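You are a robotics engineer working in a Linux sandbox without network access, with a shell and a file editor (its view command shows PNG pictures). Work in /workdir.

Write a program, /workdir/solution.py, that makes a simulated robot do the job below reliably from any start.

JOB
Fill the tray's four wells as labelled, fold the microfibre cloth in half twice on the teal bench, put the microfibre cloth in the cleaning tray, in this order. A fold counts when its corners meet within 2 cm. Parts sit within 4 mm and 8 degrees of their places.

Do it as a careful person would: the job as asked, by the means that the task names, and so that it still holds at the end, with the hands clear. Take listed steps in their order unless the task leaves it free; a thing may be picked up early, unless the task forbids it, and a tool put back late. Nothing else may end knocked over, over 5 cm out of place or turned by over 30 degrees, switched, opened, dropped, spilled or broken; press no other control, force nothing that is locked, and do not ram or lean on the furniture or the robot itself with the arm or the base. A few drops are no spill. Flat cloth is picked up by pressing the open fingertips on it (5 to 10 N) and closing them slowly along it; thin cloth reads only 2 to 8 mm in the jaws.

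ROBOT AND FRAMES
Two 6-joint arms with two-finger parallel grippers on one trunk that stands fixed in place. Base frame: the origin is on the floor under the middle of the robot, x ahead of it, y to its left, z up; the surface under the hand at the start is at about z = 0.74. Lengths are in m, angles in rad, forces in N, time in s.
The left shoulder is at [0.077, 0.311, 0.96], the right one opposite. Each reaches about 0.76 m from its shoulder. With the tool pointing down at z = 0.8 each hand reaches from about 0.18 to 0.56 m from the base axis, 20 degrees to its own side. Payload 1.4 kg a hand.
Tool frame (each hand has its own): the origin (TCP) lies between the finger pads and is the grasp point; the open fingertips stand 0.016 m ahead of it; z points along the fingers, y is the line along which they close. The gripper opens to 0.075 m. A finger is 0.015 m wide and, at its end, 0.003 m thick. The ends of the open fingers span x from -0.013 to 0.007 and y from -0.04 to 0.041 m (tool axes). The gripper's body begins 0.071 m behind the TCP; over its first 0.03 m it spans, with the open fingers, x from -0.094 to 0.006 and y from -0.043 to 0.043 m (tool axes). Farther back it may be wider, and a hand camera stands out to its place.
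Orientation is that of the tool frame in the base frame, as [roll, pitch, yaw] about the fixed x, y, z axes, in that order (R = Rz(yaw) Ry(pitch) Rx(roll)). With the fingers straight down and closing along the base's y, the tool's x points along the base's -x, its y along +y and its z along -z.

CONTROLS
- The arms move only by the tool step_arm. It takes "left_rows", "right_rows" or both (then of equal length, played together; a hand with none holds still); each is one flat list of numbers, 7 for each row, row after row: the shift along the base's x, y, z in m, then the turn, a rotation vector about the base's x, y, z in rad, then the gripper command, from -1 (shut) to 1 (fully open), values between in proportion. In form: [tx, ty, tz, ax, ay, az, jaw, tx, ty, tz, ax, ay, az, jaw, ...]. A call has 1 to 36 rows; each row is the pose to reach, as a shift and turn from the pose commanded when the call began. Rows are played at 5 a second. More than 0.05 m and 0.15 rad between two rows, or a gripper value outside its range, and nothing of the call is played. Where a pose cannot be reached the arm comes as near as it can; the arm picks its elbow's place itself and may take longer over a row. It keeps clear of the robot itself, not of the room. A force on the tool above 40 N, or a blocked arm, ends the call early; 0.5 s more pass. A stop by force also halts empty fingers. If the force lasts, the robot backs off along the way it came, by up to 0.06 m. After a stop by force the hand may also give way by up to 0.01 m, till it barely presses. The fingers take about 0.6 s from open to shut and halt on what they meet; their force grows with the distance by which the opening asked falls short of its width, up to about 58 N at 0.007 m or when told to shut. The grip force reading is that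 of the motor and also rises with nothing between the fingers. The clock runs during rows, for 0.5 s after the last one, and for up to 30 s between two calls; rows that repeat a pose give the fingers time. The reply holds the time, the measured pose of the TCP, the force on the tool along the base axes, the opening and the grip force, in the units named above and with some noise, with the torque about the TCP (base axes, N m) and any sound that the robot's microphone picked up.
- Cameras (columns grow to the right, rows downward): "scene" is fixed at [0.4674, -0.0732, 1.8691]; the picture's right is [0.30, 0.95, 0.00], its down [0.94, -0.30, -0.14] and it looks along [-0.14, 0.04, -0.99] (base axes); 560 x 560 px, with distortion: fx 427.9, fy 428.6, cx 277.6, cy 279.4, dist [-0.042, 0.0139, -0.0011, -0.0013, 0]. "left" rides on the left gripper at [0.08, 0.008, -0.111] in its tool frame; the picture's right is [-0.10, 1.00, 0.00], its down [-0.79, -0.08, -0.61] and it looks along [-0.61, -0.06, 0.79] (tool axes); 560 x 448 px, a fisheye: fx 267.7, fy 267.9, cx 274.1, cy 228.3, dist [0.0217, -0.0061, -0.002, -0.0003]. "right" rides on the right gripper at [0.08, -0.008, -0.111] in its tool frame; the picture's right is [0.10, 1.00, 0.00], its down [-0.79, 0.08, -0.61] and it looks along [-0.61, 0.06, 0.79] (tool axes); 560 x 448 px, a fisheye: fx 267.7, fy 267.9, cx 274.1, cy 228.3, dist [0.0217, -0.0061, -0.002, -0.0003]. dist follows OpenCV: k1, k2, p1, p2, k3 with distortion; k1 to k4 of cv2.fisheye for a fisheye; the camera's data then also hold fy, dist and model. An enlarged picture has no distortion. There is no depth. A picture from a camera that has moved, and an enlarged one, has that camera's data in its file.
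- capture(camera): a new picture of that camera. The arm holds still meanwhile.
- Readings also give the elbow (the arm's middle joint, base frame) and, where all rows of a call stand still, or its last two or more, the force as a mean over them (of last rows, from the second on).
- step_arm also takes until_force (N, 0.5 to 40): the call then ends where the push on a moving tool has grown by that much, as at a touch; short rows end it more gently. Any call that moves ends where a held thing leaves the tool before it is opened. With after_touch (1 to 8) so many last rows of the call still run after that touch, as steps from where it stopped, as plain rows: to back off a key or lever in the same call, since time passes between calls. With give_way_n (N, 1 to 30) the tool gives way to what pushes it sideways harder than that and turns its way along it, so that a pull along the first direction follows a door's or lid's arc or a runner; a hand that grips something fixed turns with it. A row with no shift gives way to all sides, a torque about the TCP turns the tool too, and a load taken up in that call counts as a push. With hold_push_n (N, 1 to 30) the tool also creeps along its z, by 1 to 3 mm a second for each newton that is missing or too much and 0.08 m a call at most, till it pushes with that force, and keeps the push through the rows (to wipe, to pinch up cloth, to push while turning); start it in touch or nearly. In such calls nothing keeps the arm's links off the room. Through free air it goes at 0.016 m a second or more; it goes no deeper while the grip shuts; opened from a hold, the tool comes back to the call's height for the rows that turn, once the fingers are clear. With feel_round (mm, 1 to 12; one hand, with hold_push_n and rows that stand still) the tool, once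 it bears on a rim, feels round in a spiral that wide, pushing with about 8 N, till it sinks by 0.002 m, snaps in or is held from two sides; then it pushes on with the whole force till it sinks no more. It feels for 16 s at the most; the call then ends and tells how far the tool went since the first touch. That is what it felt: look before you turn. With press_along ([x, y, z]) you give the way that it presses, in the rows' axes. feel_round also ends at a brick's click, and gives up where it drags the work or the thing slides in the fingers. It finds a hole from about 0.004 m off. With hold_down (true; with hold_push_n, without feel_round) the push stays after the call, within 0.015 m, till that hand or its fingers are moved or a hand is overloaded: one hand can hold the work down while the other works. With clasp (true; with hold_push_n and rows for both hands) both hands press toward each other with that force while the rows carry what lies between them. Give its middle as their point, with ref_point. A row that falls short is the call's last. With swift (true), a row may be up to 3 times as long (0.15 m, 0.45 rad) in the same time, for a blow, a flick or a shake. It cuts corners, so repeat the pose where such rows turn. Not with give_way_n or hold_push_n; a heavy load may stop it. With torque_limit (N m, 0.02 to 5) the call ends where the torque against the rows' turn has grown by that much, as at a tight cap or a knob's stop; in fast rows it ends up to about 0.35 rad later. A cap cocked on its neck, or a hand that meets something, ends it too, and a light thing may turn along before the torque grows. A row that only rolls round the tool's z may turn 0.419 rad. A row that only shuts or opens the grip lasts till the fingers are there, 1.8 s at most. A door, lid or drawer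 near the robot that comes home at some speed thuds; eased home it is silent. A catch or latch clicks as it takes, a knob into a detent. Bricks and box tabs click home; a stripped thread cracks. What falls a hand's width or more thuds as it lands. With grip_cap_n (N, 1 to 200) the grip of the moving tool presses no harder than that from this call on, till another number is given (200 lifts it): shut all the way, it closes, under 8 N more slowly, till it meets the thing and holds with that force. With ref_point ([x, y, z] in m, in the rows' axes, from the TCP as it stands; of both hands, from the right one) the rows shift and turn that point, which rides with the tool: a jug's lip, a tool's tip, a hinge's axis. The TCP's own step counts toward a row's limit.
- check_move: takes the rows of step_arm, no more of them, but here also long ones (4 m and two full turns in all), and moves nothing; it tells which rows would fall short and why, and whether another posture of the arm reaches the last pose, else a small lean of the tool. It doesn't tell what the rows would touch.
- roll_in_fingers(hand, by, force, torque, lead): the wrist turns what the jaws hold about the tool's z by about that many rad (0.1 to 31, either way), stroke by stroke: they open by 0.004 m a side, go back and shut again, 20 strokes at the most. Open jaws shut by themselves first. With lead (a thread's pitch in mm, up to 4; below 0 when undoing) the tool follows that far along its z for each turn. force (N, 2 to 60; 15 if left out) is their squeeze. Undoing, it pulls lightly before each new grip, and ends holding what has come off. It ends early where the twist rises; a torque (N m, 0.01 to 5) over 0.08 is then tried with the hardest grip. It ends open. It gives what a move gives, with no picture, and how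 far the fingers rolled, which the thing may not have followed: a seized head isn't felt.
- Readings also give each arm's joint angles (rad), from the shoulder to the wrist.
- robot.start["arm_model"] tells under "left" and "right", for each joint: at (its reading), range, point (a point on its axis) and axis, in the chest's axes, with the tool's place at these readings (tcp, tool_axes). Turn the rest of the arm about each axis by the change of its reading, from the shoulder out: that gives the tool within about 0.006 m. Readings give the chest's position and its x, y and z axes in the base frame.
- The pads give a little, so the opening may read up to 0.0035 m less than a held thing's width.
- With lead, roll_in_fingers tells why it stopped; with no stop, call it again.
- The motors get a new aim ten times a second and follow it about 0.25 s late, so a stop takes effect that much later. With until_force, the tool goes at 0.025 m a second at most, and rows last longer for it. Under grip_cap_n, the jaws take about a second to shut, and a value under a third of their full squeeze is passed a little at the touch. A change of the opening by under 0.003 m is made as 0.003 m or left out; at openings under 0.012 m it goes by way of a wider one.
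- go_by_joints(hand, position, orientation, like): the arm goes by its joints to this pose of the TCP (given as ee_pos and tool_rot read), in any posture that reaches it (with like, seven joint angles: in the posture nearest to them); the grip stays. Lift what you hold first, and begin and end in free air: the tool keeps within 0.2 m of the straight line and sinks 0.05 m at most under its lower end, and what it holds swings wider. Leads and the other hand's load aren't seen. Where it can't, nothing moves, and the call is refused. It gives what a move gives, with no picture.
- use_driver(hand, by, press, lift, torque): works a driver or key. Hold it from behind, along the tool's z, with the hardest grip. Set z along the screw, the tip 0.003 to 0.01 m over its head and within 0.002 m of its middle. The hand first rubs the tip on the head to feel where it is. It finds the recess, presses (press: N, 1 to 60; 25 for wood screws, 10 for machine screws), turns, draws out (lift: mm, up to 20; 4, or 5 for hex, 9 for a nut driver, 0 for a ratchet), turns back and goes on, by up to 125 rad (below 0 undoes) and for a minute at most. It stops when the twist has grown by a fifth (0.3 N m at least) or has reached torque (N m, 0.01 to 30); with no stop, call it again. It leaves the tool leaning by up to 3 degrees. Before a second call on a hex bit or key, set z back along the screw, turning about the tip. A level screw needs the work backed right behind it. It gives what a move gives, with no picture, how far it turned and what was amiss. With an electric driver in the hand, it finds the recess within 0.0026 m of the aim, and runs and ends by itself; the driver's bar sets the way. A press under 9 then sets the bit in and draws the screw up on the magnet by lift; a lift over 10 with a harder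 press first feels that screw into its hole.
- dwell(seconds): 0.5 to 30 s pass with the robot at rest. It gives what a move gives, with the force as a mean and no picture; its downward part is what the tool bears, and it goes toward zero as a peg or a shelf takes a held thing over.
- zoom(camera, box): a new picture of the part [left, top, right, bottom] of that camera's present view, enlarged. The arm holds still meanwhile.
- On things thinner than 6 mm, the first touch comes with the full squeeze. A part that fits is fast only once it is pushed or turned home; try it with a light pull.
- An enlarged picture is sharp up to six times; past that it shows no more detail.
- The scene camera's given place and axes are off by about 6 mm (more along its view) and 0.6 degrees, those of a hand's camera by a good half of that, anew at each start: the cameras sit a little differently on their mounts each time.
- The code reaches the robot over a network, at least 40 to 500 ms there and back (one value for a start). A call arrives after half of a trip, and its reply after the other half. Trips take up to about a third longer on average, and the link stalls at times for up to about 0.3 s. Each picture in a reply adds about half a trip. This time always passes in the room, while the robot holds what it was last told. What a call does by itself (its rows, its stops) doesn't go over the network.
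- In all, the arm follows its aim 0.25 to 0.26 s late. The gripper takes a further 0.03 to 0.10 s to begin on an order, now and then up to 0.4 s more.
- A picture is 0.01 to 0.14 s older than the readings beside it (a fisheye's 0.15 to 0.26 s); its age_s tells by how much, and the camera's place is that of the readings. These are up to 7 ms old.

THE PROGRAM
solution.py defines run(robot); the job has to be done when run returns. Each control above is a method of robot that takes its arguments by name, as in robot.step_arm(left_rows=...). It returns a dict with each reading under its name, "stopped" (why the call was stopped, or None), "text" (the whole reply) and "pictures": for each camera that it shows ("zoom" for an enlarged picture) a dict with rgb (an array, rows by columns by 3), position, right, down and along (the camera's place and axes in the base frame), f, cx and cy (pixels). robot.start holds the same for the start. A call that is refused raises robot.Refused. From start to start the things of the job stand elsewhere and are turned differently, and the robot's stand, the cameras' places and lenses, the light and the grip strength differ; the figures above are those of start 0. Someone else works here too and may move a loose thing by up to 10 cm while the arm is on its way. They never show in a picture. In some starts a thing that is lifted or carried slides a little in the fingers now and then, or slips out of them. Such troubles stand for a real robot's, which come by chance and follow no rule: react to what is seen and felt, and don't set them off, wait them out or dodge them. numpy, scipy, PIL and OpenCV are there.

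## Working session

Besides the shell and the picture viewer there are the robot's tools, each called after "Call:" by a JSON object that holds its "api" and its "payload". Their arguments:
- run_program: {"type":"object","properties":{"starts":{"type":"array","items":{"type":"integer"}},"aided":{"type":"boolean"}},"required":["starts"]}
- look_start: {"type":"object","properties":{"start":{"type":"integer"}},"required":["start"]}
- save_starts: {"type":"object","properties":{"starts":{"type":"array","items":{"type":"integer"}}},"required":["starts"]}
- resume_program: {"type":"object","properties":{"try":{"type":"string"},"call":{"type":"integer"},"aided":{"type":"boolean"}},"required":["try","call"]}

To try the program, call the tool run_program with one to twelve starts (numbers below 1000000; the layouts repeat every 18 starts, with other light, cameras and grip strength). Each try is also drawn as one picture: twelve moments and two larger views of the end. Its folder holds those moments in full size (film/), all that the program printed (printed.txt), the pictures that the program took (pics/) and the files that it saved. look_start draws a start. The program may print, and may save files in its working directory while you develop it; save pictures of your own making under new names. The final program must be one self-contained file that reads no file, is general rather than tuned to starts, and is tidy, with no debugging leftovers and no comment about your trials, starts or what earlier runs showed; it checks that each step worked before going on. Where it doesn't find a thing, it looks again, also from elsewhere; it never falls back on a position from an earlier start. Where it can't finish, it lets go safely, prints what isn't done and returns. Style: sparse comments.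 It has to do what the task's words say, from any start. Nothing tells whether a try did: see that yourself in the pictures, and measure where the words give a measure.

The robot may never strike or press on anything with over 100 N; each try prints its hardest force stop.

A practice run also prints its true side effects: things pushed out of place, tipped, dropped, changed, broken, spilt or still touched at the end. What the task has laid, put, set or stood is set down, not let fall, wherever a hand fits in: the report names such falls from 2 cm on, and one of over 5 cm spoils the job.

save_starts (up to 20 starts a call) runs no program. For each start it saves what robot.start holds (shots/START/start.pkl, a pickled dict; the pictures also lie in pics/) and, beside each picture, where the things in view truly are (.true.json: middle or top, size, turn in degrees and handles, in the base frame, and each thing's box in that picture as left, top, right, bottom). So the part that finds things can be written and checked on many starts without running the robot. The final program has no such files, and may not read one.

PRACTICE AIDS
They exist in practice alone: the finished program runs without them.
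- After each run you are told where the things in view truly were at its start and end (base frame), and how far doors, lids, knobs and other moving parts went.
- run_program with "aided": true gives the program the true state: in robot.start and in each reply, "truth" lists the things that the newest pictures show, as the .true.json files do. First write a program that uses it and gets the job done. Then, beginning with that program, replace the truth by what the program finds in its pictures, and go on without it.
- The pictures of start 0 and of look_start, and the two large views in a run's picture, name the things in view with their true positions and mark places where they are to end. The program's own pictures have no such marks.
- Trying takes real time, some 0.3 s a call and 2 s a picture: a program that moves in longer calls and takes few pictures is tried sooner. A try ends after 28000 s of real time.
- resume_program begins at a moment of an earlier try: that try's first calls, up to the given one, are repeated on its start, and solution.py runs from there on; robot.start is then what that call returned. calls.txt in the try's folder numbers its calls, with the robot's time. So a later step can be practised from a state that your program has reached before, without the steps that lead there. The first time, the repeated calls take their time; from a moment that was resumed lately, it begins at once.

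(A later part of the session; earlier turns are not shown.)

```bash
cd /workdir; cat src/10_base.py src/30_arm.py src/60_sheet.py; cat harness.py
```

```text
"""Fill the tray's wells, fold the cloth twice and lay it in the tray.

The scene camera maps the specks in the bench top. The hand cameras find themselves
on that map, which gives each arm's joint errors; all moves are planned in true poses.
"""
import copy
import re

import cv2
import numpy as np
from scipy import ndimage
from scipy.optimize import least_squares
from scipy.spatial import ConvexHull, cKDTree
from scipy.spatial.transform import Rotation

BENCH = 0.74
UP = np.array([0.0, 0.0, 1.0])
DOWN = np.diag([-1.0, 1.0, -1.0])
OPEN = 0.075
TIP = 0.016
JOINTS = [0, 1, 3, 4, 5, 6]


class Trouble(Exception):
    """A step that did not work."""


class OutOfReach(Trouble):
    """A move that the arm cannot make."""


# ---------------------------------------------------------------- geometry

def rot(v):
    return cv2.Rodrigues(np.asarray(v, float))[0]


def rotvec(R):
    return Rotation.from_matrix(R).as_rotvec()


def nearest_rotation(M):
    u, _, v = np.linalg.svd(np.asarray(M, float))
    return u @ v


def norm(v):
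    return np.linalg.norm(v, axis=-1)


def unit(v):
    v = np.asarray(v, float)
    return v / (norm(v)[..., None] + 1e-12)


def wrap(a):
    return (a + np.pi) % (2 * np.pi) - np.pi


def heading(a):
    return np.array([np.cos(a), np.sin(a), 0.0])


def bearing(v):
    return np.arctan2(v[1], v[0])


def at(p, z):
    return np.array([p[0], p[1], z])


def tool(yaw, tilt=0.0):
    """Fingers down, leaning by tilt toward the heading yaw, closing across it."""
    return rot([0, 0, yaw]) @ rot([0, -tilt, 0]) @ DOWN


def yaw_tilt(R):
    yaw = bearing(np.cross(R[:, 1], UP))
    return yaw, np.arctan2(R[:, 2] @ heading(yaw), -R[2, 2])


def skew(v):
    return np.cross(np.eye(3), np.asarray(v)[..., None, :])


def line(a, b, step=0.025, turn=0.1, rows=1):
    """Poses (position, rotation, opening) from after a up to b."""
    w = rotvec(b[1] @ a[1].T)
    n = int(max(rows, np.ceil(norm(b[0] - a[0]) / step), np.ceil(norm(w) / turn)))
    return [(a[0] + (b[0] - a[0]) * s, rot(w * s) @ a[1], a[2] + (b[2] - a[2]) * s)
            for s in np.arange(1, n + 1) / n]


def route(poses, **pace):
    return [p for a, b in zip(poses, poses[1:]) for p in line(a, b, **pace)]


class Chain:
    """Kinematics of one arm."""

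    def __init__(self, model, chest):
        self.q0 = np.array(model['at'])[JOINTS]
        self.limits = np.array(model['range'])[JOINTS]
        self.points = np.array(model['point'])[JOINTS] + chest
        self.axes = unit(np.array(model['axis'])[JOINTS])
        self.p0 = np.array(model['tcp']) + chest
        self.R0 = nearest_rotation(np.array(model['tool_axes']).T)

    def frames(self, q):
        R, t, points, axes = np.eye(3), np.zeros(3), [], []
        for point, axis, angle in zip(self.points, self.axes, q - self.q0):
            points.append(R @ point + t)
            axes.append(R @ axis)
            R = R @ rot(axis * angle)
            t = points[-1] - R @ point
        return R @ self.p0 + t, R @ self.R0, np.array(points), np.array(axes)

    def pose(self, q):
        return self.frames(q)[:2]

    def solve(self, p, R, q):
        """Joint angles for a pose, and how far they miss it."""
        for _ in range(30):
            now, turned, points, axes = self.frames(q)
            miss = np.r_[p - now, 0.2 * rotvec(R @ turned.T)]
            if np.abs(miss).max() < 3e-5:
                break
            J = np.vstack([np.cross(axes, now - points).T, 0.2 * axes.T])
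            step = np.linalg.solve(J.T @ J + 1e-5 * np.eye(6), J.T @ miss)
            q = q + step * min(1.0, 0.4 / np.abs(step).max())
            q[2] = max(q[2], 0.3)
        return q, norm(miss)

    def load(self, q):
        """Rough gravity torque on each joint."""
        p, _, points, axes = self.frames(q)
        centres = [points[0], (points[1] + points[2]) / 2, (points[2] + points[3]) / 2,
                   points[4], points[5], 0.7 * points[5] + 0.3 * p]
        masses = np.array([0.0, 1.2, 0.9, 0.4, 0.35, 0.7])
        levers = np.triu(np.ones((6, 6)))[..., None] * (np.array(centres) - points[:, None])
        return (axes * np.cross(masses @ levers, -9.8 * UP)).sum(1)


# ---------------------------------------------------------------- arms

# An arm's errors: joint offsets, sag under load and backlash, the camera's seat, and the
# tool's shift in the middle of its work space, where the readings are nearly right.
ERROR_MEAN = np.r_[0, -0.005, 0, 0, 0, 0, 0, 0.0007, 0, 0.0073, 0.007, 0,
                   -0.003, -0.0017, -0.0004, -0.0008, -0.003, -0.0018, np.zeros(9)]
ERROR_SPREAD = np.r_[0.008, 0.01, 0.01, 0.065, 0.05, 0.06, 1e-5, 0.0005, 0.0007, 0.003, 0.005, 0.003,
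                     np.full(6, 0.001), np.full(3, 0.0006), np.full(3, 0.005), np.full(3, 0.0012)]
SCENE_SPREAD = np.array([0.006, 0.006, 0.012, 0.01, 0.01, 0.01])
WOBBLE = np.diag(np.repeat([0.0006, 0.0025], 3) ** 2)
FRICTION = np.array([0.008, 0.024, 0.021, 0.021, 0.019, 0.015])
JERK = np.array([0.001, 0.0015, 0.004, 0.001, 0.001, 0.001])
STIFFNESS = np.array([80.0, 80.0, 80.0, 10.0, 10.0, 10.0])
FINGER_APEX = np.array([0.0058, 0.0395, 0.0160])


class Arm:
    def __init__(self, name, start):
        self.name, self.side = name, 1 if name == 'left' else -1
        self.chain = Chain(start['arm_model'][name], np.array(start['chest position']))
        self.shoulder = self.chain.points[0]
        self.read(start)
        middle = self.chain.solve(np.array([0.4, 0.3 * self.side, 0.85]), DOWN, self.q)[0]
        self.middle = middle, np.array([np.ones(6), self.chain.load(middle), np.zeros(6)])
        self.fixes = []
        self.adopt(ERROR_MEAN)
        self.aim, self.jaw = self.q.copy(), self.opening
        self.friction, self.droop = FRICTION, np.zeros(6)
        self.plain = View(start['pictures'][name])
        p, R = self.chain.pose(self.q)
        self.mount = R.T @ (self.plain.p - p), R.T @ self.plain.R

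    def read(self, reply):
        p = np.array(reply[self.name + '_ee_pos'])
        R = Rotation.from_euler('xyz', reply[self.name + '_tool_rot']).as_matrix()
        q = np.array(reply[self.name + '_joint angles'])[JOINTS]
        exact, miss = self.chain.solve(p, R, q)
        self.q = exact if miss < 1e-3 and np.abs(exact - q).max() < 0.01 else q
        self.opening = reply[self.name + '_opening']
        self.grip = reply[self.name + '_grasp_force']
        self.force = np.array(reply[self.name + '_ft_force'])

    def adopt(self, errors):
        self.errors, self.shift = errors, np.zeros(3)
        p, _, self.middle_gradient = self.model(*self.middle)
        self.shift = self.chain.pose(self.middle[0])[0] - p + errors[24:]

    def edge(self):
        """Where each joint stands in its friction's dead band, from -1 to 1."""
        return np.clip((self.aim - self.q - self.droop) / self.friction, -1, 1)

    def lag(self):
        """How far the tool trails its aim, beyond what friction and droop explain."""
        return norm(self.chain.pose(self.aim - self.droop - self.edge() * self.friction)[0] - self.chain.pose(self.q)[0])

    def terms(self):
        return np.array([np.ones(6), self.chain.load(self.q), self.edge()])

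    def model(self, q, terms):
        """The tool's true pose at these readings, and its gradient by the joints' errors."""
        p, R, points, axes = self.chain.frames(q + (terms * self.errors[:18].reshape(3, 6)).sum(0))
        J = np.vstack([np.cross(axes, p - points).T, axes.T])
        return p + self.shift, R, np.hstack([J * term for term in terms])

    def pose(self):
        return self.model(self.q, self.terms())[:2]

    def state(self):
        return (*self.pose(), self.jaw)

    def camera(self, p, R):
        return p + R @ (self.mount[0] + self.errors[18:21]), R @ rot(self.errors[21:24]) @ self.mount[1]

    def view_from(self, p, R):
        self.plain.p, self.plain.R = self.camera(p, R)
        return self.plain

    def joints(self, p, R, near=None):
        """Readings at which the tool truly has this pose, or None."""
        if near is None:
            swing = self.side * -bearing(p - self.shoulder)
            roll = wrap(yaw_tilt(R)[0] - bearing(p - self.shoulder))
            near = np.array([swing, 0.8, 1.2, 1.0, 1.57, self.side * roll])
        q, miss = self.chain.solve(p - self.shift, R, near + self.errors[:6])
        q = q - self.errors[:6] - self.errors[6:12] * self.chain.load(q)
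        room = np.minimum(q - self.chain.limits[:, 0], self.chain.limits[:, 1] - q)
        return q if miss < 5e-4 and room.min() > 0.02 and q[2] > 0.38 else None

    def misfit(self, fix):
        """How far a camera fix lies from the error model, and the model's gradient."""
        p, R, J = self.model(fix['q'], fix['terms'])
        J[:3] -= self.middle_gradient[:3]
        cp, cR = self.camera(p, R)
        turn = fix['pose'][1] @ cR.T
        miss = np.r_[fix['pose'][0] + turn @ (p - cp) - p, rotvec(turn)]
        seat = np.block([[R, skew(cp - p) @ R], [np.zeros((3, 3)), R]])
        return miss, np.hstack([J, seat, np.eye(6)[:, :3]])

    def strain(self, force, spot=np.zeros(3)):
        """The lead of the joints that makes a spot of the tool push with this force."""
        p, R, points, axes = self.chain.frames(self.q)
        return np.cross(axes, p + R @ spot - points) @ force / STIFFNESS

    def aims(self, path):
        """Joint aims for a path: each joint is led by its friction."""
        q, led, way, out = self.q, self.q, self.edge(), []
        for p, R, jaw in path:
            target = self.joints(p, R, q)
            if target is None:
                raise OutOfReach(f'the {self.name} hand cannot reach {np.round(p, 2)}')
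            moves = np.abs(target - led) > 0.0015
            way, led = np.where(moves, np.sign(target - led), way), np.where(moves, target, led)
            aim = target + self.droop + way * (self.friction - self.errors[12:18])
            out.append((np.clip(aim, self.chain.limits[:, 0] + 0.002, self.chain.limits[:, 1] - 0.002), jaw))
            q = target
        return out

    def nudge(self, p, R):
        """The aim for a small correction, by the joints that make it most surely."""
        now, turned, J = self.model(self.q, self.terms())
        weights = np.array([1.0, 1.0, 0.5, 0.05, 0.05, 0.05])
        miss, J = np.r_[p - now, rotvec(R @ turned.T)] * weights, J[:, :6] * weights[:, None]
        edge, options = self.edge(), []
        for chosen in np.ndindex(2, 2, 2, 2, 2, 2):
            moving, step = np.array(chosen, bool), np.zeros(6)
            A = J[:, moving]
            step[moving] = np.linalg.solve(A.T @ A + 1e-4 * np.eye(A.shape[1]), A.T @ miss)
            doubt = moving * norm(J.T) * (JERK + 0.03 * self.friction * (1 - edge * np.sign(step)))
            options.append((norm(np.r_[miss - J @ step, doubt]), step))
        step = min(options, key=lambda option: option[0])[1]
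        slack = np.sign(step) - edge * (step != 0)
        return self.aim + step + slack * (0.95 * self.friction - self.errors[12:18])


def finger_shift(view, mount):
    """Shift and roll of the camera's seat that put the open fingertips where they are seen."""
    p, R = mount
    centre = FINGER_APEX * [1, 0, 1]
    across = np.array([0.0, 1.0, 0.0])
    sight = unit((centre - p) * [1, 0, 1])
    back = np.cross(across, sight)
    back *= -np.sign(back[2])
    view.p, view.R = p, R
    span, found = np.arange(-0.012, 0.012, 0.0001), []
    grey = cv2.GaussianBlur(view.rgb.astype(np.float32).mean(2), (0, 0), 0.6)
    for side in (-1, 1):
        grid = centre + (side * FINGER_APEX[1] + span)[None, :, None] * across + span[:, None, None] * back
        patch = sample(grey, view.project(grid))
        dark, light = np.percentile(patch[-30:], 10), np.median(patch[:120])
        labels = ndimage.label(patch < (dark + light) / 2)[0]
        finger = labels == np.bincount(labels[-1], minlength=2)[1:].argmax() + 1
        rows = np.nonzero(finger.sum(1) >= 10)[0]
        if light < 1.5 * dark + 8 or len(rows) < 50 or rows[0] < 30:
            return None
        y, x = np.nonzero(finger[rows[0]:rows[0] + 30])
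        if not 700 < len(x) < 1500:
            return None
        found.append([side * FINGER_APEX[1] + span[0] + 0.0001 * x.mean(), span[0] + 0.0001 * (rows[0] + y.mean())])
    (y0, h0), (y1, h1) = found
    scale = 2 * FINGER_APEX[1] / (y1 - y0)
    seen = centre + (y0 + y1) / 2 * across + ((h0 + h1) / 2 - 0.0017) * back
    roll = rot(np.cross(unit((y1 - y0) * across + (h1 - h0) * back), across))
    return np.r_[centre - scale * roll @ (seen - p) - p, rotvec(roll)]


class Rig:
    """The robot, moved and read in true poses."""

    def __init__(self, robot):
        self.robot = robot
        self.left, self.right = self.arms = [Arm(name, robot.start) for name in ('left', 'right')]
        self.scene = View(robot.start['pictures']['scene'])
        self.map = SpeckMap(self.scene)
        self.calibrated = False

    @staticmethod
    def _steps(aims):
        """Rows of joint aims, split until each is short enough for the robot."""
        def split(a, b):
            for arm in aims:
                (p0, R0), (p1, R1) = arm.chain.pose(a[arm][0]), arm.chain.pose(b[arm][0])
                if norm(p1 - p0) > 0.047 or norm(rotvec(R1 @ R0.T)) > 0.143:
                    middle = {arm: ((a[arm][0] + b[arm][0]) / 2, b[arm][1]) for arm in aims}
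                    return split(a, middle) + split(middle, b)
            return [b]

        steps = [{arm: (arm.aim, arm.jaw) for arm in aims}]
        for i in range(max(len(a) for a in aims.values())):
            steps += split(steps[-1], {arm: a[min(i, len(a) - 1)] for arm, a in aims.items()})
        return steps[1:]

    @staticmethod
    def _rows(steps):
        rows = {}
        for arm in steps[0]:
            p0, R0 = arm.chain.pose(arm.aim)
            poses = [(*arm.chain.pose(step[arm][0]), step[arm][1]) for step in steps]
            rows[arm.name + '_rows'] = [float(v) for p, R, jaw in poses for v in
                                        (*(p - p0), *rotvec(R @ R0.T), np.clip(2 * jaw / OPEN - 1, -1, 1))]
        return rows

    def send(self, aims, free=True, **options):
        """Play joint aims; returns why the robot stopped, if it did."""
        steps = self._steps(aims)
        for chunk in np.array_split(np.array(steps), -(-len(steps) // 36)):
            reply = self.robot.step_arm(**self._rows(chunk), **options)
            stop = reply['stopped']
            short = dict(re.findall(r'(left|right) hand out of reach[^:]*: rows? (\d+)', reply['text']))
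            for arm in self.arms:
                before = arm.q
                arm.read(reply)
                if arm in aims and short and not stop:
                    arm.aim, arm.jaw = chunk[min(map(int, short.values())) - 1][arm]
                    if arm.name in short:
                        arm.aim = arm.q + arm.droop + np.clip(arm.aim - arm.q - arm.droop, -arm.friction, arm.friction)
                elif arm in aims:
< truncated lines 360-448 >
...2)}')
            q = q + arm.droop + np.sign(q - arm.q) * arm.friction
            n = max(2, int(np.abs(q - arm.aim).max() / 0.085) + 2)
            shares = np.sin(np.linspace(0, np.pi / 2, n + 1)[1:]) * 0.5 + np.arange(1, n + 1) / n * 0.5
            aims[arm] = [(arm.aim + (q - arm.aim) * s, jaw) for s in (*shares, 1, 1)]
        return self.send(aims)

    def grip(self, jaws, rows=3, rest=2, **options):
        return self.send({arm: [(arm.aim, arm.jaw + (jaw - arm.jaw) * min(1, k / rows)) for k in range(1, rows + rest + 1)]
                          for arm, jaw in jaws.items()}, **options)

    def overhead(self, points=None):
        """The scene camera's picture, or the part of it round some points."""
        if points is None:
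            view = View(self.robot.capture(camera='scene')['pictures']['scene'])
        else:
            view = View(self.robot.zoom(camera='scene', box=self.scene.box(points))['pictures']['zoom'])
        view.p, view.R = self.map.p, self.map.R
        return view

    def look(self, arm, points=None, learn=True):
        """A hand camera's picture, whole (which can also refine the arm's model) or round some points."""
        if points is None:
            view = View(self.robot.capture(camera=arm.name)['pictures'][arm.name])
        else:
            box = arm.view_from(*arm.pose()).box(points)
            view = View(self.robot.zoom(camera=arm.name, box=box)['pictures']['zoom'])
        view.p, view.R = arm.camera(*arm.pose())
        if points is None and learn:
            spread = (0.004, 0.015) if len(arm.fixes) > 2 else (0.006, 0.06)
            found = self.map.locate(view, arm.pose()[0], *spread)
            if found:
                arm.fixes.append(dict(q=arm.q, terms=arm.terms(), pose=found[0], C=found[1], follows=found[2],
                                      pivot=arm.pose()[0]))
                del arm.fixes[14:-30]
                self.fit([arm])
                view.p, view.R = arm.camera(*arm.pose())
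        view.hand = (*arm.pose(), arm.opening)
        return view

    def fit(self, arms):
        """Fit the arms' errors to their fixes; until calibrated, the scene camera's pose too."""
        size = len(ERROR_MEAN)
        spread = np.r_[np.tile(ERROR_SPREAD, len(arms)), SCENE_SPREAD * (1e-4 if self.calibrated else 1)]
        scene = np.zeros(6)
        for _ in range(2 if self.calibrated else 4):
            H = np.diag(spread ** -2.0)
            g = -H @ np.concatenate([arm.errors - ERROR_MEAN for arm in arms] + [scene])
            for i, arm in enumerate(arms):
                for fix in arm.fixes:
                    miss, J = arm.misfit(fix)
                    miss = miss + fix['follows'] @ scene
                    A = np.zeros((6, len(spread)))
                    A[:, i * size:(i + 1) * size], A[:, -6:] = J, -fix['follows']
                    W = np.linalg.inv(fix['C'] + WOBBLE)
                    if self.calibrated:
                        W /= max(1.0, miss @ W @ miss / 15)
                    H, g = H + A.T @ W @ A, g + A.T @ W @ miss
            step = np.linalg.solve(H, g)
            for i, arm in enumerate(arms):
                arm.adopt(arm.errors + step[i * size:(i + 1) * size])
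            scene = scene + step[-6:]
        return scene

    def park(self, *arms):
        goals = {arm: (np.array([0.13, 0.57 * arm.side, 1.0]), tool(1.2 * arm.side, 0.3), arm.jaw) for arm in arms}
        goals = {arm: goal for arm, goal in goals.items() if norm(arm.pose()[0] - goal[0]) > 0.06}
        if goals:
            self.rise(*goals)
            for _ in range(3):
                stop = self.swing(goals)
                if not stop:
                    break
                for arm in goals:
                    arm.aim = arm.q.copy()
                    arm.droop *= stop != 'it met something'
                self.send({arm: [(arm.aim - [0.3, 0, 0, 0, 0, 0] * np.array(s), arm.jaw) for s in (0.3, 0.6, 1)] for arm in goals})

    def rise(self, *arms, height=0.93):
        """Lift hands straight up, drawing in and leaning out as far as the reach needs."""
        paths = {}
        for arm in arms:
            path = [arm.state()]
            while path[-1][0][2] < height - 0.005:
                p, R, jaw = path[-1]
                out = unit(at(p - arm.shoulder, 0))
                ways = [(p + 0.02 * UP - pull * out, rot(lean * np.cross(out, UP)) @ R, jaw)
                        for pull, lean in ((0, 0), (0, 0.04), (0.01, 0.06), (0.025, 0.08), (-0.01, -0.06))]
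                way = next((w for w in ways if arm.joints(w[0], w[1]) is not None), None)
                if way is None:
                    break
                path.append(way)
            if len(path) > 1:
                paths[arm] = path[1:]
        if paths:
            self.play(paths, rest=0)

    def survey(self):
        """Add the bench's specks within reach to the map."""
        self.scene = whole = self.overhead()
        bench = teal(whole.rgb)
        half = 0.21 * whole.f[0] / (whole.p[2] - BENCH)
        pixels = np.argwhere(bench)[::37, ::-1]
        places = whole.ground(pixels)
        pixels = pixels[(places[:, 0] < 0.9) & (np.abs(places[:, 1]) < 0.58)]
        total = len(pixels)
        while len(pixels) > 0.04 * total:
            centres = np.clip(pixels[::7], half, np.array(bench.shape[::-1]) - 1 - half)
            covered = np.abs(pixels[None] - centres[:, None]).max(2) < half - 2
            best = covered.sum(1).argmax()
            if not covered[best].any():
                break
            box = [int(v) for v in np.r_[centres[best] - half, centres[best] + half]]
            self.map.add(View(self.robot.zoom(camera='scene', box=box)['pictures']['zoom']))
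            pixels = pixels[~covered[best]]

    def calibrate(self):
        """Find the arms' joint errors, the cameras' seats and the scene camera's true pose."""
        self.park(*self.arms)
        self.survey()
        seats = {arm: [] for arm in self.arms}
        stations = [(0.40, 0.33, 0.93, -0.5, 0.25), (0.55, 0.27, 0.92, 0.1, 0.55), (0.47, 0.15, 0.91, 0.5, 0.35),
                    (0.44, 0.17, 0.90, -0.9, 0.15), (0.34, 0.19, 0.91, 0.0, 0.05), (0.50, 0.20, 0.90, -0.2, 0.35),
                    (0.48, 0.28, 0.91, -0.7, 0.35), (0.38, 0.22, 0.92, 0.3, 0.2)]
        for n, (x, y, z, yaw, tilt) in enumerate(stations):
            if n >= 5 and all(len(arm.fixes) >= 4 and len(seats[arm]) >= 2 for arm in self.arms):
                break
            self.swing({arm: (np.array([x, y * arm.side, z]), tool(yaw * arm.side, tilt), OPEN) for arm in self.arms})
            if n == 0:
                self.feel_friction()
            for arm in self.arms:
                self.look(arm)
                if len(seats[arm]) < 3:
                    p, R = arm.pose()
                    seat = finger_shift(self.look(arm, p + np.array([[0, 0.052, TIP], [0, -0.052, TIP]]) @ R.T), arm.mount)
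                    if seat is not None:
                        seats[arm].append(seat)
        for arm in self.arms:
            if len(arm.fixes) < 3:
                raise Trouble(f'the {arm.name} camera does not find the bench')
            if seats[arm]:
                seat = np.median(seats[arm], axis=0)
                arm.mount = arm.mount[0] + seat[:3], rot(seat[3:]) @ arm.mount[1]
        scene = self.fit(self.arms)
        self.map.place(*moved(self.map.p, self.map.R, scene, self.map.p))
        self.scene.p, self.scene.R = self.map.p, self.map.R
        for arm in self.arms:
            for fix in arm.fixes:
                fix['pose'] = moved(*fix['pose'], fix['follows'] @ scene, fix['pivot'])
        self.calibrated = True


# ---------------------------------------------------------------- seeing the cloth

def yellow(rgb):
    r, g, b = channels(rgb)
    return (b < 0.7 * g) & (g > 0.66 * r) & (g < 1.04 * r) & (r > 35)


def cloth_mask(view):
    mask = ndimage.binary_opening(yellow(view.rgb))
    labels, count = ndimage.label(mask)
    if not count:
        return mask
    return ndimage.binary_fill_holes(labels == np.bincount(labels.ravel())[1:].argmax() + 1)


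def outline(view, z=BENCH + 0.001):
    """The cloth's outline on the bench, counter-clockwise, or None."""
    mask = cloth_mask(view)
    if mask.sum() < 200:
        return None
    fine = cv2.resize(cv2.GaussianBlur(mask.astype(np.float32), (0, 0), 0.6), None, fx=2, fy=2) > 0.4
    contour = max(cv2.findContours(fine.astype(np.uint8), cv2.RETR_EXTERNAL, cv2.CHAIN_APPROX_NONE)[0], key=len)
    points = view.ground(contour[:, 0] / 2 - 0.25, z)
    return points if cv2.contourArea(points[:, :2].astype(np.float32), True) > 0 else points[::-1]


def sharp_corner(points, outward):
    """The outline's corner that sticks out farthest in a direction."""
    i = np.argmax(points @ outward)
    ring = np.roll(points, -i, 0)
    lines = []
    for side in (ring[:len(ring) // 2], ring[:len(ring) // 2:-1]):
        reach = np.maximum.accumulate(norm(side - ring[0]))
        near = side[(reach > 0.003) & (reach < 0.016), :2]
        if len(near) < 5:
            return ring[0]
        lines.append((near.mean(0), np.linalg.svd(near - near.mean(0), full_matrices=False)[2][0]))
    (a, u), (b, v) = lines
    M = np.array([u, -v]).T
    if abs(np.linalg.det(M)) < 0.5:
        return ring[0]
    corner = at(a + u * np.linalg.solve(M, b - a)[0], ring[0, 2])
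    return corner if norm(corner - ring[0]) < 0.005 else ring[0]


def quad(points, ahead=0.0):
    """Corners near left, near right, far right and far left, as seen along the heading ahead."""
    turn = np.radians(cv2.minAreaRect(points[:, :2].astype(np.float32) * 1000)[2])
    turn = ahead + wrap(4 * (turn - ahead)) / 4
    return np.array([sharp_corner(points, heading(turn + k * np.pi / 4)) for k in (3, 5, 7, 1)])


class Sheet:
    """The cloth as it lies, seen from above with the arms out of the way."""

    def __init__(self, rig, ahead=0.0):
        self.rig = rig
        for _ in range(3):
            rig.park(*rig.arms)
            rough = outline(rig.overhead())
            if rough is not None:
                self.frame = np.vstack([rough + 0.03 * way for way in circle(4)])
                self.view = rig.overhead(self.frame)
                self.points = outline(self.view)
                if self.points is not None:
                    break
        else:
            raise Trouble('the cloth is not to be seen')
        self.area = cv2.contourArea(self.points[:, :2].astype(np.float32) * 1000) / 1e6
        self.corners = near_left, near_right, far_right, far_left = quad(self.points, ahead)
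        self.centre = self.corners.mean(0)
        self.across = unit(far_left - far_right + near_left - near_right)
        self.along = np.cross(self.across, UP)
        self.depth = (far_left + far_right - near_left - near_right) @ self.along / 2
        self.width = (far_left + near_left - far_right - near_right) @ self.across / 2

    def is_rectangle(self, within):
        sides = np.array([[-1, 1], [-1, -1], [1, -1], [1, 1]]) * [self.depth / 2, self.width / 2]
        ideal = self.centre + sides @ np.array([self.along, self.across])
        return norm(self.corners - ideal).max() < within and abs(self.area / (self.depth * self.width) - 1) < 0.08

    def check_unmoved(self):
        view = self.rig.overhead(self.frame)
        inward = unit(self.centre - self.points)
        inner, outer = (view.project(self.points + way * 0.008 * inward) for way in (1, -1))
        bench, cloth = (mask(view.rgb).astype(np.float32) for mask in (teal, yellow))
        wrong = sample(bench, inner).sum() + sample(cloth, outer).sum()
        if wrong > 0.1 * (sample(cloth, inner).sum() + sample(bench, outer).sum()):
            raise Trouble('the cloth is no longer where it was')


import pickle, numpy as np, time, traceback, os, glob
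np.set_printoptions(precision=4,suppress=True,linewidth=200)
def say(*a):
    with open('dev.txt','a') as f: print(*a,file=f)
class Spy:
    def __init__(s,r): s.r=r; s.start=r.start; s.Refused=r.Refused; s.n=0; s.truth={}; s.t=0; s.keep(r.start)
    def keep(s,x):
        for t in x.get('truth',[]) or []: s.truth[t['name']]=t
        s.t=x.get('t',s.t)
    def __getattr__(s,name):
        if name.startswith('__'): raise AttributeError(name)
        f=getattr(s.r,name)
        def g(**k):
            x=f(**k); s.n+=1; s.keep(x); s.last=x
            extra=[l for l in x['text'].split('\n') if not l.startswith(('t:','left_','right_','chest','left joints','right joints','taken','every row')) and 'times;' not in l and not l.startswith('stops so far')]
            if extra: say(f'   [{s.n} {name} t={s.t}]',extra)
            return x
        return g
def checkpoint(obj,rig,tag):
    r=rig.robot; rig.robot=None
    pickle.dump(obj,open(f'cp_{tag}.pkl','wb')); rig.robot=r
    say('CHECKPOINT',tag,'call',r.n,'t',r.t)
def restore(robot,path):
    obj=pickle.load(open('/workdir/runs/'+path,'rb')); rig=getattr(obj,'rig',obj); rig.robot=Spy(robot)
    import core
    for a in rig.arms: a.__dict__.setdefault('friction',core.FRICTION)
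    return obj
def save(view,name):
    import cv2
    cv2.imwrite(name+'.png',view.rgb[...,::-1])
def st(arm,tag=''):
    from core import yaw_tilt
    p,R=arm.pose()
    say(f'{tag} {arm.name[0]} p',p,'yt',np.round(np.degrees(yaw_tilt(R)),1),'roll %.1f'%np.degrees(R[2,1]),'F',arm.force,'open %.1f g %.1f'%(arm.opening*1e3,arm.grip),'lag',np.round((arm.aim-arm.q)*1e3))
def corners(rig): return np.array(rig.robot.truth['microfibre cloth']['own_corners'])
def truth(rig,th):
    t=rig.robot.truth.get(th.name); return 'true %s tilt %s'%(np.round(np.array(t['centre'])*1e3).astype(int),t.get('tilt')) if t else '-'
def dump(tag,*objs):
    n=len(glob.glob('dump_*')); pickle.dump(objs,open(f'dump_{n}_{tag}.pkl','wb'))
def cloth_truth(rig,th,fresh=False,tag=None):
    from core import rot,UP,at,BENCH
    if fresh or tag:
        t=rig.robot.truth.get('microfibre cloth'); c=np.array(t['centre'] if t else [0.45,0.08,0.74])
        v=rig.overhead(at(c,0.75)+np.array([[0.17,0.17,0],[-0.17,-0.17,0],[0.17,-0.17,0],[-0.17,0.17,0]]))
        if tag: save(v,tag)
    if 'microfibre cloth' not in rig.robot.truth: return '-'
    C=corners(rig); D=np.round((C-C.mean(0))@rot(th*UP)*1e3).astype(int); G=np.linalg.norm(C[:,None]-C[None],axis=-1)*1e3
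    return 'max %2d pairs %2d %2d along %s across %s up %s mid %s'%(G.max(),G[0,3],G[1,2],D[:,0],D[:,1],np.round((C[:,2]-BENCH)*1e3).astype(int),np.round(C.mean(0)[:2]*1e3).astype(int))
def startno(): return int(os.getcwd().split('start')[-1].split('_')[0])
def guarded(f):
    def run(robot):
        try: f(robot)
        except Exception: say(traceback.format_exc()[-700:])
    return run
def load(robot,run,tag):
    p=sorted(glob.glob('/workdir/runs/%s_start%d/cp_%s.pkl'%(run,startno(),tag)))[-1]
    obj=pickle.load(open(p,'rb')); first=obj[0] if isinstance(obj,tuple) else obj; getattr(first,'rig',first).robot=Spy(robot); return obj
```

```bash
cd /workdir; sed -n 190,290p src/30_arm.py; cat src/45_things.py | sed -n 1,200p | grep -n "class Tray" -A60; cat src/50_room.py; cat sum.sh build.sh
```

```text
        return steps[1:]

    @staticmethod
    def _rows(steps):
        rows = {}
        for arm in steps[0]:
            p0, R0 = arm.chain.pose(arm.aim)
            poses = [(*arm.chain.pose(step[arm][0]), step[arm][1]) for step in steps]
            rows[arm.name + '_rows'] = [float(v) for p, R, jaw in poses for v in
                                        (*(p - p0), *rotvec(R @ R0.T), np.clip(2 * jaw / OPEN - 1, -1, 1))]
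        return rows

    def send(self, aims, free=True, **options):
        """Play joint aims; returns why the robot stopped, if it did."""
        steps = self._steps(aims)
        for chunk in np.array_split(np.array(steps), -(-len(steps) // 36)):
            reply = self.robot.step_arm(**self._rows(chunk), **options)
            stop = reply['stopped']
            short = dict(re.findall(r'(left|right) hand out of reach[^:]*: rows? (\d+)', reply['text']))
            for arm in self.arms:
                before = arm.q
                arm.read(reply)
                if arm in aims and short and not stop:
                    arm.aim, arm.jaw = chunk[min(map(int, short.values())) - 1][arm]
                    if arm.name in short:
                        arm.aim = arm.q + arm.droop + np.clip(arm.aim - arm.q - arm.droop, -arm.friction, arm.friction)
                elif arm in aims:
                    self._track(arm, before, [step[arm] for step in chunk], stop, free and not options)
                elif stop and 'measured one' in stop and f'{arm.name} hand' in stop:
                    arm.aim = arm.q.copy()
            if stop or short:
                return stop or 'out of reach'
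        held_back = [arm for arm in aims if free and arm.lag() > 0.035]
        if held_back:
            self.relax(*held_back)
            return 'it met something'
        return None

    @staticmethod
    def _track(arm, before, steps, stop, free):
        """Keep account of the commanded joints and of how far the arm droops below them."""
        start, (arm.aim, arm.jaw) = arm.aim, steps[-1]
        if stop and "row's line" in stop:
            here = arm.chain.pose(arm.q)[0]
            ends = [start] + [step[0] for step in steps]
            dense = [a + (b - a) * s for a, b in zip(ends, ends[1:]) for s in np.linspace(0, 1, 10)]
            arm.aim = min(dense, key=lambda q: norm(arm.chain.pose(q)[0] - here))
        elif stop:
            arm.aim = arm.q.copy()
        elif free and arm.lag() < 0.035:
            lag = arm.aim - arm.q - arm.droop
            last_step = steps[-1][0] - ([start] + [s[0] for s in steps if np.any(s[0] != steps[-1][0])])[-1]
            led = (np.abs(arm.q - before) > 0.003) & (lag * last_step > 0) & (np.abs(lag) > 0.4 * arm.friction)
            change = np.where(led | (np.abs(lag) > arm.friction), 0.7 * (lag - np.sign(lag) * arm.friction), 0)
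            arm.droop = np.clip(arm.droop + np.clip(change, -0.015, 0.015), -0.05, 0.05)
        if stop:
            arm.jaw = arm.opening if steps[-1][1] > arm.opening else max(steps[-1][1], 0.0)

    def allows(self, arm, path):
        """Whether the robot finds a swing to a path's start, and the path, within reach and clear of its body."""
        q, steps = None, []
        for p, R, jaw in path:
            q = arm.joints(p, R, q)
            if q is None:
                return False
            steps += [{arm: (aim, jaw)} for aim in ([q] if steps else np.linspace(arm.aim, q, 8)[1:])]
        try:
            return 'fall short' not in self.robot.check_move(**self._rows(steps))['text']
        except self.robot.Refused:
            return True

    def play(self, paths, rest=1, **options):
        aims = {}
        for arm, path in paths.items():
            before = path[-2] if len(path) > 1 else arm.state()
            ease = [line(before, path[-1], 1, 1, 10)[i] for i in (5, 8, 9)]
            far = norm(path[-1][0] - before[0]) > 0.008 or norm(rotvec(path[-1][1] @ before[1].T)) > 0.03
            aims[arm] = arm.aims(path[:-1] + ease if far else path)
        count = max(len(a) for a in aims.values()) + rest
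        return self.send({arm: a + a[-1:] * (count - len(a)) for arm, a in aims.items()}, **options)

    def move(self, arm, p=None, R=None, jaw=None, step=0.025, **options):
        now = arm.state()
        goal = [a if b is None else b for a, b in zip(now, (p, R, jaw))]
        return self.play({arm: line(now, goal, step)}, **options)

    def settle(self, goals, within=0.0007, tries=5):
        """Nudge hands onto their poses."""
        for _ in range(tries):
            off = {arm: goal for arm, goal in goals.items() if norm((arm.pose()[0] - goal[0]) * [1, 1, 0.4]) > within
                   or norm(rotvec(goal[1] @ arm.pose()[1].T)) > 0.02 + 5 * within}
            if not off or self.send({arm: [(arm.nudge(*goal[:2]), arm.jaw)] * 2 for arm, goal in off.items()}):
                return

    def relax(self, *arms):
        """Stop pushing."""
        self.send({arm: [(arm.aim + (arm.q + arm.droop - arm.aim) * s, arm.jaw) for s in (0.5, 1, 1)] for arm in arms},
                  free=False)

    def feel_friction(self):
        """Rock all joints to find how far each lags its aim."""
83:class Tray:
84-    """The cleaning tray; its x axis runs from the basin to the wells."""
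85-
86-    HALF = np.array([0.139, 0.1025])
87-    RIM, FLOOR, WALL = 0.0275, 0.004, 0.004
88-    DEPTH = RIM - FLOOR
89-    BASIN = np.array([-0.037, 0.0, FLOOR])
90-    WELLS = np.array([[0.111, -0.0807, RIM], [0.111, -0.0372, RIM], [0.111, 0.0152, RIM], [0.111, 0.0725, RIM]])
91-    BORES = [0.00965, 0.0127, 0.01818, 0.02268]
92-
93-    def __init__(self, centre, yaw):
94-        self.p, self.R = at(centre, BENCH), rot(yaw * UP)
95-
96-    def place(self, points):
97-        return self.p + points @ self.R.T
98-
99-    def bounds(self, margin=0.0):
100-        return self.place(np.array([[i * (self.HALF[0] + margin), j * (self.HALF[1] + margin), self.RIM]
101-                                    for i in (-1, 1) for j in (-1, 1)]))
102-
103-    def distance(self, points):
104-        local = (points - self.p) @ self.R
105-        return np.maximum((np.abs(local[..., :2]) - self.HALF).max(-1), local[..., 2] - self.RIM)
106-
107-    def fit(self, view, things, span, depth=0.0):
108-        """Refine the pose from the wells' rims; it is kept only if they are there."""
109-        parts = [(well + r * ring, np.cross(UP, ring), np.full(len(ring), sign))
110-                 for well, bore in zip(self.WELLS, self.BORES) for r, sign in ((bore, -1), (bore + self.WALL, 1))
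111-                 for ring in [circle(int(2 * np.pi * r / 0.0015))]]
112-        points, tangents, signs = map(np.concatenate, zip(*parts))
113-        p, R, pivot = self.p, self.R, self.place(self.WELLS.mean(0))
114-        spans = np.vstack([shifts(span, X, Y), shifts(depth, UP) if depth else turns(5 * span, UP)])
115-        priors = np.vstack([shifts(0.01, X, Y), shifts(depth + 1e-5, UP), turns(0.05, UP), turns(depth + 1e-5, X, Y)])
116-        for scale in (1, 0.1):
117-            rims = p + points @ R.T
118-            seen = np.ones(len(rims), bool)
119-            for thing in things:
120-                seen &= ~thing.shape.hides(rims, thing.foot, thing.axis, view.p)
121-            x, share = snap(view, (rims[seen], tangents[seen] @ R.T, signs[seen]), pivot, scale * spans, priors)
122-            p, R = moved(p, R, x, pivot)
123-        self.quality = share
124-        if share < 0.5:
125-            return False
126-        self.p, self.R = p, R
127-        return True
128-
129-
130-def tray_guesses(view):
131-    """Poses of white patches that have the tray's size."""
132-    white = cv2.morphologyEx(colours(view.rgb)['white'].astype(np.uint8), cv2.MORPH_CLOSE, np.ones((3, 3), np.uint8))
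133-    white = cv2.morphologyEx(white, cv2.MORPH_OPEN, np.ones((2, 2), np.uint8))
134-    found = []
135-    for contour in cv2.findContours(white, cv2.RETR_EXTERNAL, cv2.CHAIN_APPROX_NONE)[0]:
136-        centre, size, turn = cv2.minAreaRect(view.ground(contour[:, 0], BENCH + 0.015)[:, :2].astype(np.float32) * 1000)
137-        miss = norm(np.sort(size)[::-1] / 2000 - Tray.HALF)
138-        if miss < 0.03:
139-            yaw = np.radians(turn + 90 * (size[1] > size[0]))
140-            found += [(miss + 0.001 * abs(wrap(a)), Tray(np.array(centre) / 1000, a)) for a in (yaw, yaw + np.pi)]
141-    return [tray for _, tray in sorted(found, key=lambda entry: entry[0])]
# ---------------------------------------------------------------- the room

def hand_points(jaw):
    """Points on the hand's surface, in tool axes."""
    z = np.linspace(0.017, -0.06, 9)
    front = np.interp(z, [-0.06, -0.035, 0.017], [-0.094, -0.05, -0.004])
    thick = np.interp(z, [-0.06, -0.01, 0.017], [0.025, 0.0065, 0.0035])
    fingers = [np.c_[0.008 + (front - 0.008) * share, side * (jaw / 2 + face * thick), z]
               for side in (-1, 1) for face in (0, 1) for share in np.linspace(0, 1, 5)]
    body = [[x, y, -0.068] for x in np.linspace(-0.095, 0.007, 7) for y in np.linspace(-0.045, 0.045, 6)]
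    wrist = [[-0.044, 0, z] + r * circle(10) for z, r in ((-0.1, 0.03), (-0.13, 0.03), (-0.16, 0.03), (-0.2, 0.045))]
    camera = [[0.087 + x, y, -0.121 + z] for x in (-0.013, 0.013) for y in (-0.02, 0, 0.02) for z in (-0.013, 0.013)]
    return np.vstack([*fingers, body, *wrist, camera, np.linspace([-0.016, 0, -0.13], [0.075, 0, -0.12], 6)])


def platform_distance(points):
    return np.maximum(points[..., 0] - 0.165, np.maximum(np.abs(points[..., 1]) - 0.44, points[..., 2] - 0.885))


class Room:
    """What is known of the bench and of what is on it."""

    def __init__(self, rig):
        self.rig, self.things, self.tray = rig, the_things(), None
        view = rig.scene
        labels = ndimage.label(ndimage.binary_opening(teal(view.rgb), iterations=2))[0]
        sizes = np.bincount(labels.ravel())
        pixels = np.argwhere((labels > 0) & (sizes[labels] > 0.2 * sizes[1:].max()))[::3, ::-1]
        self.sides = ConvexHull(view.ground(pixels)[:, :2]).equations

    def margin(self, points):
        """How far points lie inside the bench's edges."""
        return -(points[..., :2] @ self.sides[:, :2].T + self.sides[:, 2]).max(-1)

    def floor(self, points):
        z = np.where(self.tray.distance(points * [1, 1, 0] + BENCH * UP) < 0, BENCH + Tray.FLOOR, BENCH)
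        return np.where((self.margin(points) > -0.005) & (points[:, 1] > self.tray.p[1] - 0.21), z, np.nan)

    def placed(self, but=None):
        return [thing for thing in self.things if thing.foot is not None and thing is not but]

    def clearance(self, points, but=None):
        gaps = [thing.distance(points).min() for thing in self.placed(but)]
        return min(*gaps, self.tray.distance(points).min(), platform_distance(points).min())

    def hand_clearance(self, poses, but=None):
        points = np.vstack([p + hand_points(jaw) @ R.T for p, R, jaw in poses])
        return self.clearance(points, but) if points[:, 2].min() > BENCH - 0.002 else -1.0

    def set_tray(self, tray):
        self.tray = tray
        for thing in self.things:
            if thing.stowed:
                thing.foot = tray.place(Tray.WELLS[thing.well]) - Tray.DEPTH * UP

    def find_tray(self):
        for _ in range(3):
            self.rig.park(*self.rig.arms)
            for tray in [self.tray] * (self.tray is not None) + tray_guesses(self.rig.overhead())[:4]:
                if self.margin(tray.p) > 0 and tray.fit(self.rig.overhead(tray.bounds(0.01)), self.placed(), 0.012):
                    return self.set_tray(tray)
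        raise Trouble('the tray is not to be seen')

    def find(self, things):
        """Look for things from above: where they were, then all over the bench."""
        for thing in things:
            if thing.foot is not None and self.tray.distance(thing.foot) < 0.01 and self.in_well(thing):
                thing.stowed, thing.axis = True, UP
                self.set_tray(self.tray)
        things = [thing for thing in things if not thing.stowed]
        known = [thing.bounds(0.03) for thing in things if thing.foot is not None]
        square = 0.2 * np.array([[1, 1, 0], [1, -1, 0], [-1, 1, 0], [-1, -1, 0]])
        areas = [[x, y, BENCH] + square for y in (0.33, 0, -0.33) for x in (0.36, 0.66)]
        if known:
            areas.insert(0, np.vstack(known))
        best = {thing: (0.0, None, UP) for thing in things}
        for area in areas:
            missing = [thing for thing in things if best[thing][0] < 0.75]
            if missing:
                view = self.rig.overhead(area)
            for thing in missing:
                best[thing] = max([best[thing], *thing.guesses(view, self.floor)], key=lambda guess: guess[0])
        for thing in things:
            _, thing.foot, thing.axis = best[thing]

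    def in_well(self, thing):
        """Whether the scene camera shows a thing in its well."""
        there = copy.copy(thing)
        there.foot, there.axis = self.tray.place(Tray.WELLS[thing.well]) - Tray.DEPTH * UP, UP
        seat, spans = there.foot, shifts(0.004, X, Y)
        there.fit(self.rig.overhead(there.bounds(0.02)), spans, spans, sunk=True, least=(0, 0))
        share, likeness = there.quality
        return norm(there.foot - seat) < 0.0045 and (likeness > 0.65 or share > 0.6 and likeness > 0.25)

    def free_spots(self, thing):
        """Flat, free places that both hands reach, the best first."""
        grid = np.array([[x, y, BENCH] for x in np.arange(0.3, 0.53, 0.015) for y in np.arange(-0.14, 0.2, 0.015)])
        view = self.rig.overhead(grid)
        patches = view.project(grid[:, None] + np.vstack([r * circle(12) for r in (0.008, 0.018, 0.028, 0.036)]))
        shade = sample(cv2.GaussianBlur(np.log(view.rgb[..., 1].astype(np.float32) + 8), (0, 0), 3), patches)
        bare, cloth = (sample(mask.astype(np.float32), patches).mean(1) for mask in (teal(view.rgb), yellow(view.rgb)))
        far = np.max([norm((grid - arm.shoulder)[:, :2]) for arm in self.rig.arms], axis=0)
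        costs = 3 * np.ptp(shade, axis=1) * (cloth > 0.5) + 0.1 * (cloth > 0.5) + 4 * np.maximum(far - 0.47, 0) + 0.3 * far
        fit = [i for i in np.argsort(costs) if (max(bare[i], cloth[i]) > 0.95 or norm(thing.middle() - grid[i]) < 0.06)
               and self.margin(grid[i]) > 0.045 and self.clearance(grid[i:i + 1] + 0.01 * UP, thing) > 0.075]
        spots = []
        for i in fit:
            if all(norm(grid[i] - spot) > 0.04 for spot in spots):
                spots.append(grid[i] + LAYER * cloth[i] * UP)
        return spots[:4]
#!/bin/bash
for r in $(ls -d /workdir/runs/* | tail -$1); do echo "== $(basename $r)"; grep -E "${2:-FOLD1|slip|^hang|^laid|^END|step_arm|OutOfReach:|Trouble:|Error}" $r/dev.txt | cut -c1-${W:-150}; done
#!/bin/bash
cd /workdir
(cat src/10_base.py; echo "from harness import say,save,checkpoint,truth,dump,cloth_truth,corners"; cat src/[2-8]*.py) > core.py
```

```bash
cd /workdir; ls runs | tail -17 | head -17 | tr '\n' ' '; W=170 ./sum.sh 16 "^level|^hang|^laid2|^END"
```

```text
149_start310 149_start318 149_start319 149_start320 149_start321 149_start324 149_start326 149_start332 149_start334 150_start307 150_start310 150_start318 150_start319 150_start320 150_start324 150_start332 150_start334 == 149_start318
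level0 37 true [-118. -125.  136.   90.] seen [-123.9  136.3] out [-54. -54.] max 261 pairs  7 50 
level1 70 true [-106. -114.  127.   91.] seen [-112.6  127.8] out [-46. -46.] max 241 pairs  7 44 
level2 123 true [-70. -75.  73.  59.] seen [-74.5  72.1] out [5. 5.] max 148 pairs  6 17 
laid2 max 43 pairs 25 17 along [ 21 -13  -5  -4] across [-14   5  21 -12] up [1 1 2 1] mid [447 145]
END [389.  70.] [136. 159.  11.  24.] False max 47 pairs 25 26 along [ 16 -12   4  -8] across [-19   5  27 -13] up [1 1 1 1] mid [448 147]
== 149_start319
level0 51 true [-108. -111.  139.  139.] seen [-109.7  139.9] out [-19. -19.] max 249 pairs  4  4 
level1 74 true [-106. -108.  138.  137.] seen [-107.4  137.5] out [-17. -17.] max 245 pairs  3  2 
level2 103 true [-88. -90. 114. 114.] seen [-89.8 115.2] out [11. 11.] max 204 pairs  3  2 
laid2 max 42 pairs 10  6 along [-13  20  14 -21] across [ 12 -10  -7   5] up [2 1 2 1] mid [448 163]
END [392.  74.] [165. 142.  13.  25.] True max 42 pairs  9  5 along [-12  17  13 -19] across [ 15 -14 -10   8] up [2 1 2 1] mid [444 164]
== 149_start320
level0 47 true [-131. -135.  141.  138.] seen [-133.2  141.8] out [-22. -22.] max 276 pairs  4  5 
level1 70 true [-127. -131.  138.  135.] seen [-129.2  138.5] out [-16. -16.] max 268 pairs  4  4 
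level2 85 true [-121. -124.  128.  125.] seen [-123.   128.6] out [-1. -1.] max 251 pairs  4  4 
laid2 max 27 pairs 19  3 along [  1   7   9 -18] across [ 1 -2 -2  2] up [1 1 4 1] mid [467 158]
END [406.  66.] [164. 155.   9.  26.] True max 27 pairs 19  4 along [  1   8   9 -17] across [ 2 -3 -3  5] up [1 1 5 1] mid [467 158]
== 149_start321
level0 46 true [-127. -131.  139.  139.] seen [-130.4  140.9] out [-26. -26.] max 270 pairs  5  2 
level1 71 true [-126. -130.  135.  133.] seen [-130.2  135.8] out [-23. -23.] max 265 pairs  5  1 
level2 75 true [-117. -122.  122.  121.] seen [-120.9  123.5] out [-3. -3.] max 243 pairs  5  2 
laid2 max 24 pairs 24  4 along [  8   3   7 -17] across [ 0  2  0 -1] up [1 2 3 1] mid [454 157]
END [395.  74.] [161. 139.  13.  23.] True max 24 pairs 24  4 along [  7   3   7 -17] across [-1  1 -2  2] up [1 2 3 1] mid [453 158]
== 149_start324
level0 39 true [-122. -125.  140.  140.] seen [-123.7  141.3] out [-24. -24.] max 265 pairs  4  1 
level1 65 true [-121. -124.  133.  132.] seen [-123.1  134.3] out [-21. -21.] max 257 pairs  4  2 
level2 100 true [-103. -106.  111.  108.] seen [-104.4  111.6] out [9. 9.] max 216 pairs  4  8 
laid2 max 16 pairs 12 14 along [  5   4 -10   0] across [ 5  2  1 -7] up [2 5 6 1] mid [464 152]
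END [405.  75.] [150. 136.  10.  22.] False max 14 pairs 11 14 along [ 5  5 -9 -1] across [ 3  1  3 -7] up [2 5 6 1] mid [464 152]
== 149_start326
== 149_start332
level0 44 true [-128. -131.  137.  137.] seen [-129.4  138.3] out [-30. -30.] max 267 pairs  4  2 
level1 67 true [-123. -126.  130.  130.] seen [-123.9  131.6] out [-25. -25.] max 255 pairs  4  2 
level2 104 true [-100. -103.  104.  103.] seen [-100.9  105.6] out [12. 12.] max 206 pairs  4  4 
laid2 max 16 pairs 13  4 along [ 4  1  0 -4] across [ 2  2  6 -9] up [2 4 6 1] mid [458 160]
END [399.  84.] [157. 143.  11.  23.] True max 16 pairs 13  4 along [ 4  2  1 -6] across [ 1  1  6 -8] up [2 4 6 1] mid [458 160]
== 149_start334
== 150_start307
level 64 true [-131. -134.  133.  135.] seen [-132.6  135.7] off -1.4 max 269 pairs  3  5 
hang [[-7, 61, 74, -16], [12, 17, 22, 16], [-160, -127, -110, -153]] [23. 56. 73. 30.]
laid2 max 23 pairs 12  6 along [11 -2 -8 -1] across [-7  4  7 -4] up [3 4 4 1] mid [463 154]
END [396.  72.] [153. 145.   9.  24.] True max 23 pairs 12  7 along [10 -1 -7 -2] across [-8  4  8 -3] up [3 3 4 1] mid [463 152]
== 150_start310
level 62 true [-108. -111.  124.  127.] seen [-35.1 127.7] off 43.3 max 257 pairs  5  3 
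== 150_start318
level 68 true [-123. -125.  130.  132.] seen [-124.3  132.2] off 0.9 max 257 pairs  3  3 
hang [[5, 24, 31, -10], [23, 17, 10, 32], [-155, -132, -124, -151]] [28. 51. 59. 32.]
laid2 max 20 pairs 12  5 along [ 4 -1  2 -6] across [ 2 -4 -8 10] up [3 5 6 1] mid [463 151]
END [399.  70.] [150. 150.  12.  24.] True max 17 pairs 12  3 along [ 4 -2  1 -4] across [ 0 -4 -6 10] up [3 5 6 1] mid [463 153]
== 150_start319
== 150_start320
level 60 true [-134. -141.  144.  140.] seen [-133.7  144.8] off 2.5 max 287 pairs 41 10 
hang [[-8, 13, 73, 3], [-76, -73, 19, 9], [-180, -180, -125, -140]] [ 1.  1. 56. 41.]
laid2 max 133 pairs 108 107 along [ 23  23  -3 -43] across [-33 -63  41  53] up [6 1 1 6] mid [478 118]
END [408.  61.] [148. 177.  13.  31.] False max 133 pairs 108 107 along [ 15   8   7 -30] across [-37 -66  41  62] up [6 1 1 6] mid [478 118]
== 150_start324
== 150_start332
level 69 true [-127. -131.  132.  132.] seen [-128.7  134.4] off -0.2 max 263 pairs  4  2 
hang [[-16, 55, 66, -24], [17, 20, 25, 18], [-158, -129, -114, -148]] [26. 55. 70. 36.]
laid2 max 15 pairs 14  6 along [  4   5  -1 -10] across [-2 -1  2  1] up [3 4 5 1] mid [468 146]
END [402.  70.] [161. 143.   6.  23.] True max 15 pairs 14  6 along [ 4  5  0 -9] across [-1 -2  2  1] up [3 4 5 1] mid [468 147]
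== 150_start334
level 65 true [-131. -134.  128.  128.] seen [-132.6  129.7] off -4.5 max 262 pairs  3  2 
level 67 true [-114. -116.  127.  129.] seen [-114.4  129.7] off 4.6 max 244 pairs  3  2 
level 73 true [-115. -117.  114.  119.] seen [-115.7  118.3] off -1.7 max 236 pairs  3  5 
hang [[1, 41, 42, -12], [24, 8, 14, 18], [-137, -156, -148, -140]] [43. 24. 32. 40.]
laid2 max 68 pairs  5  6 along [-27  33  27 -32] across [ 13 -13 -11  11] up [3 1 2 1] mid [453 156]
END [408.  64.] [165. 137.  10.  24.] True max 70 pairs  5  7 along [-25  31  24 -30] across [ 17 -18 -15  17] up [2 1 2 1] mid [454 156]
```

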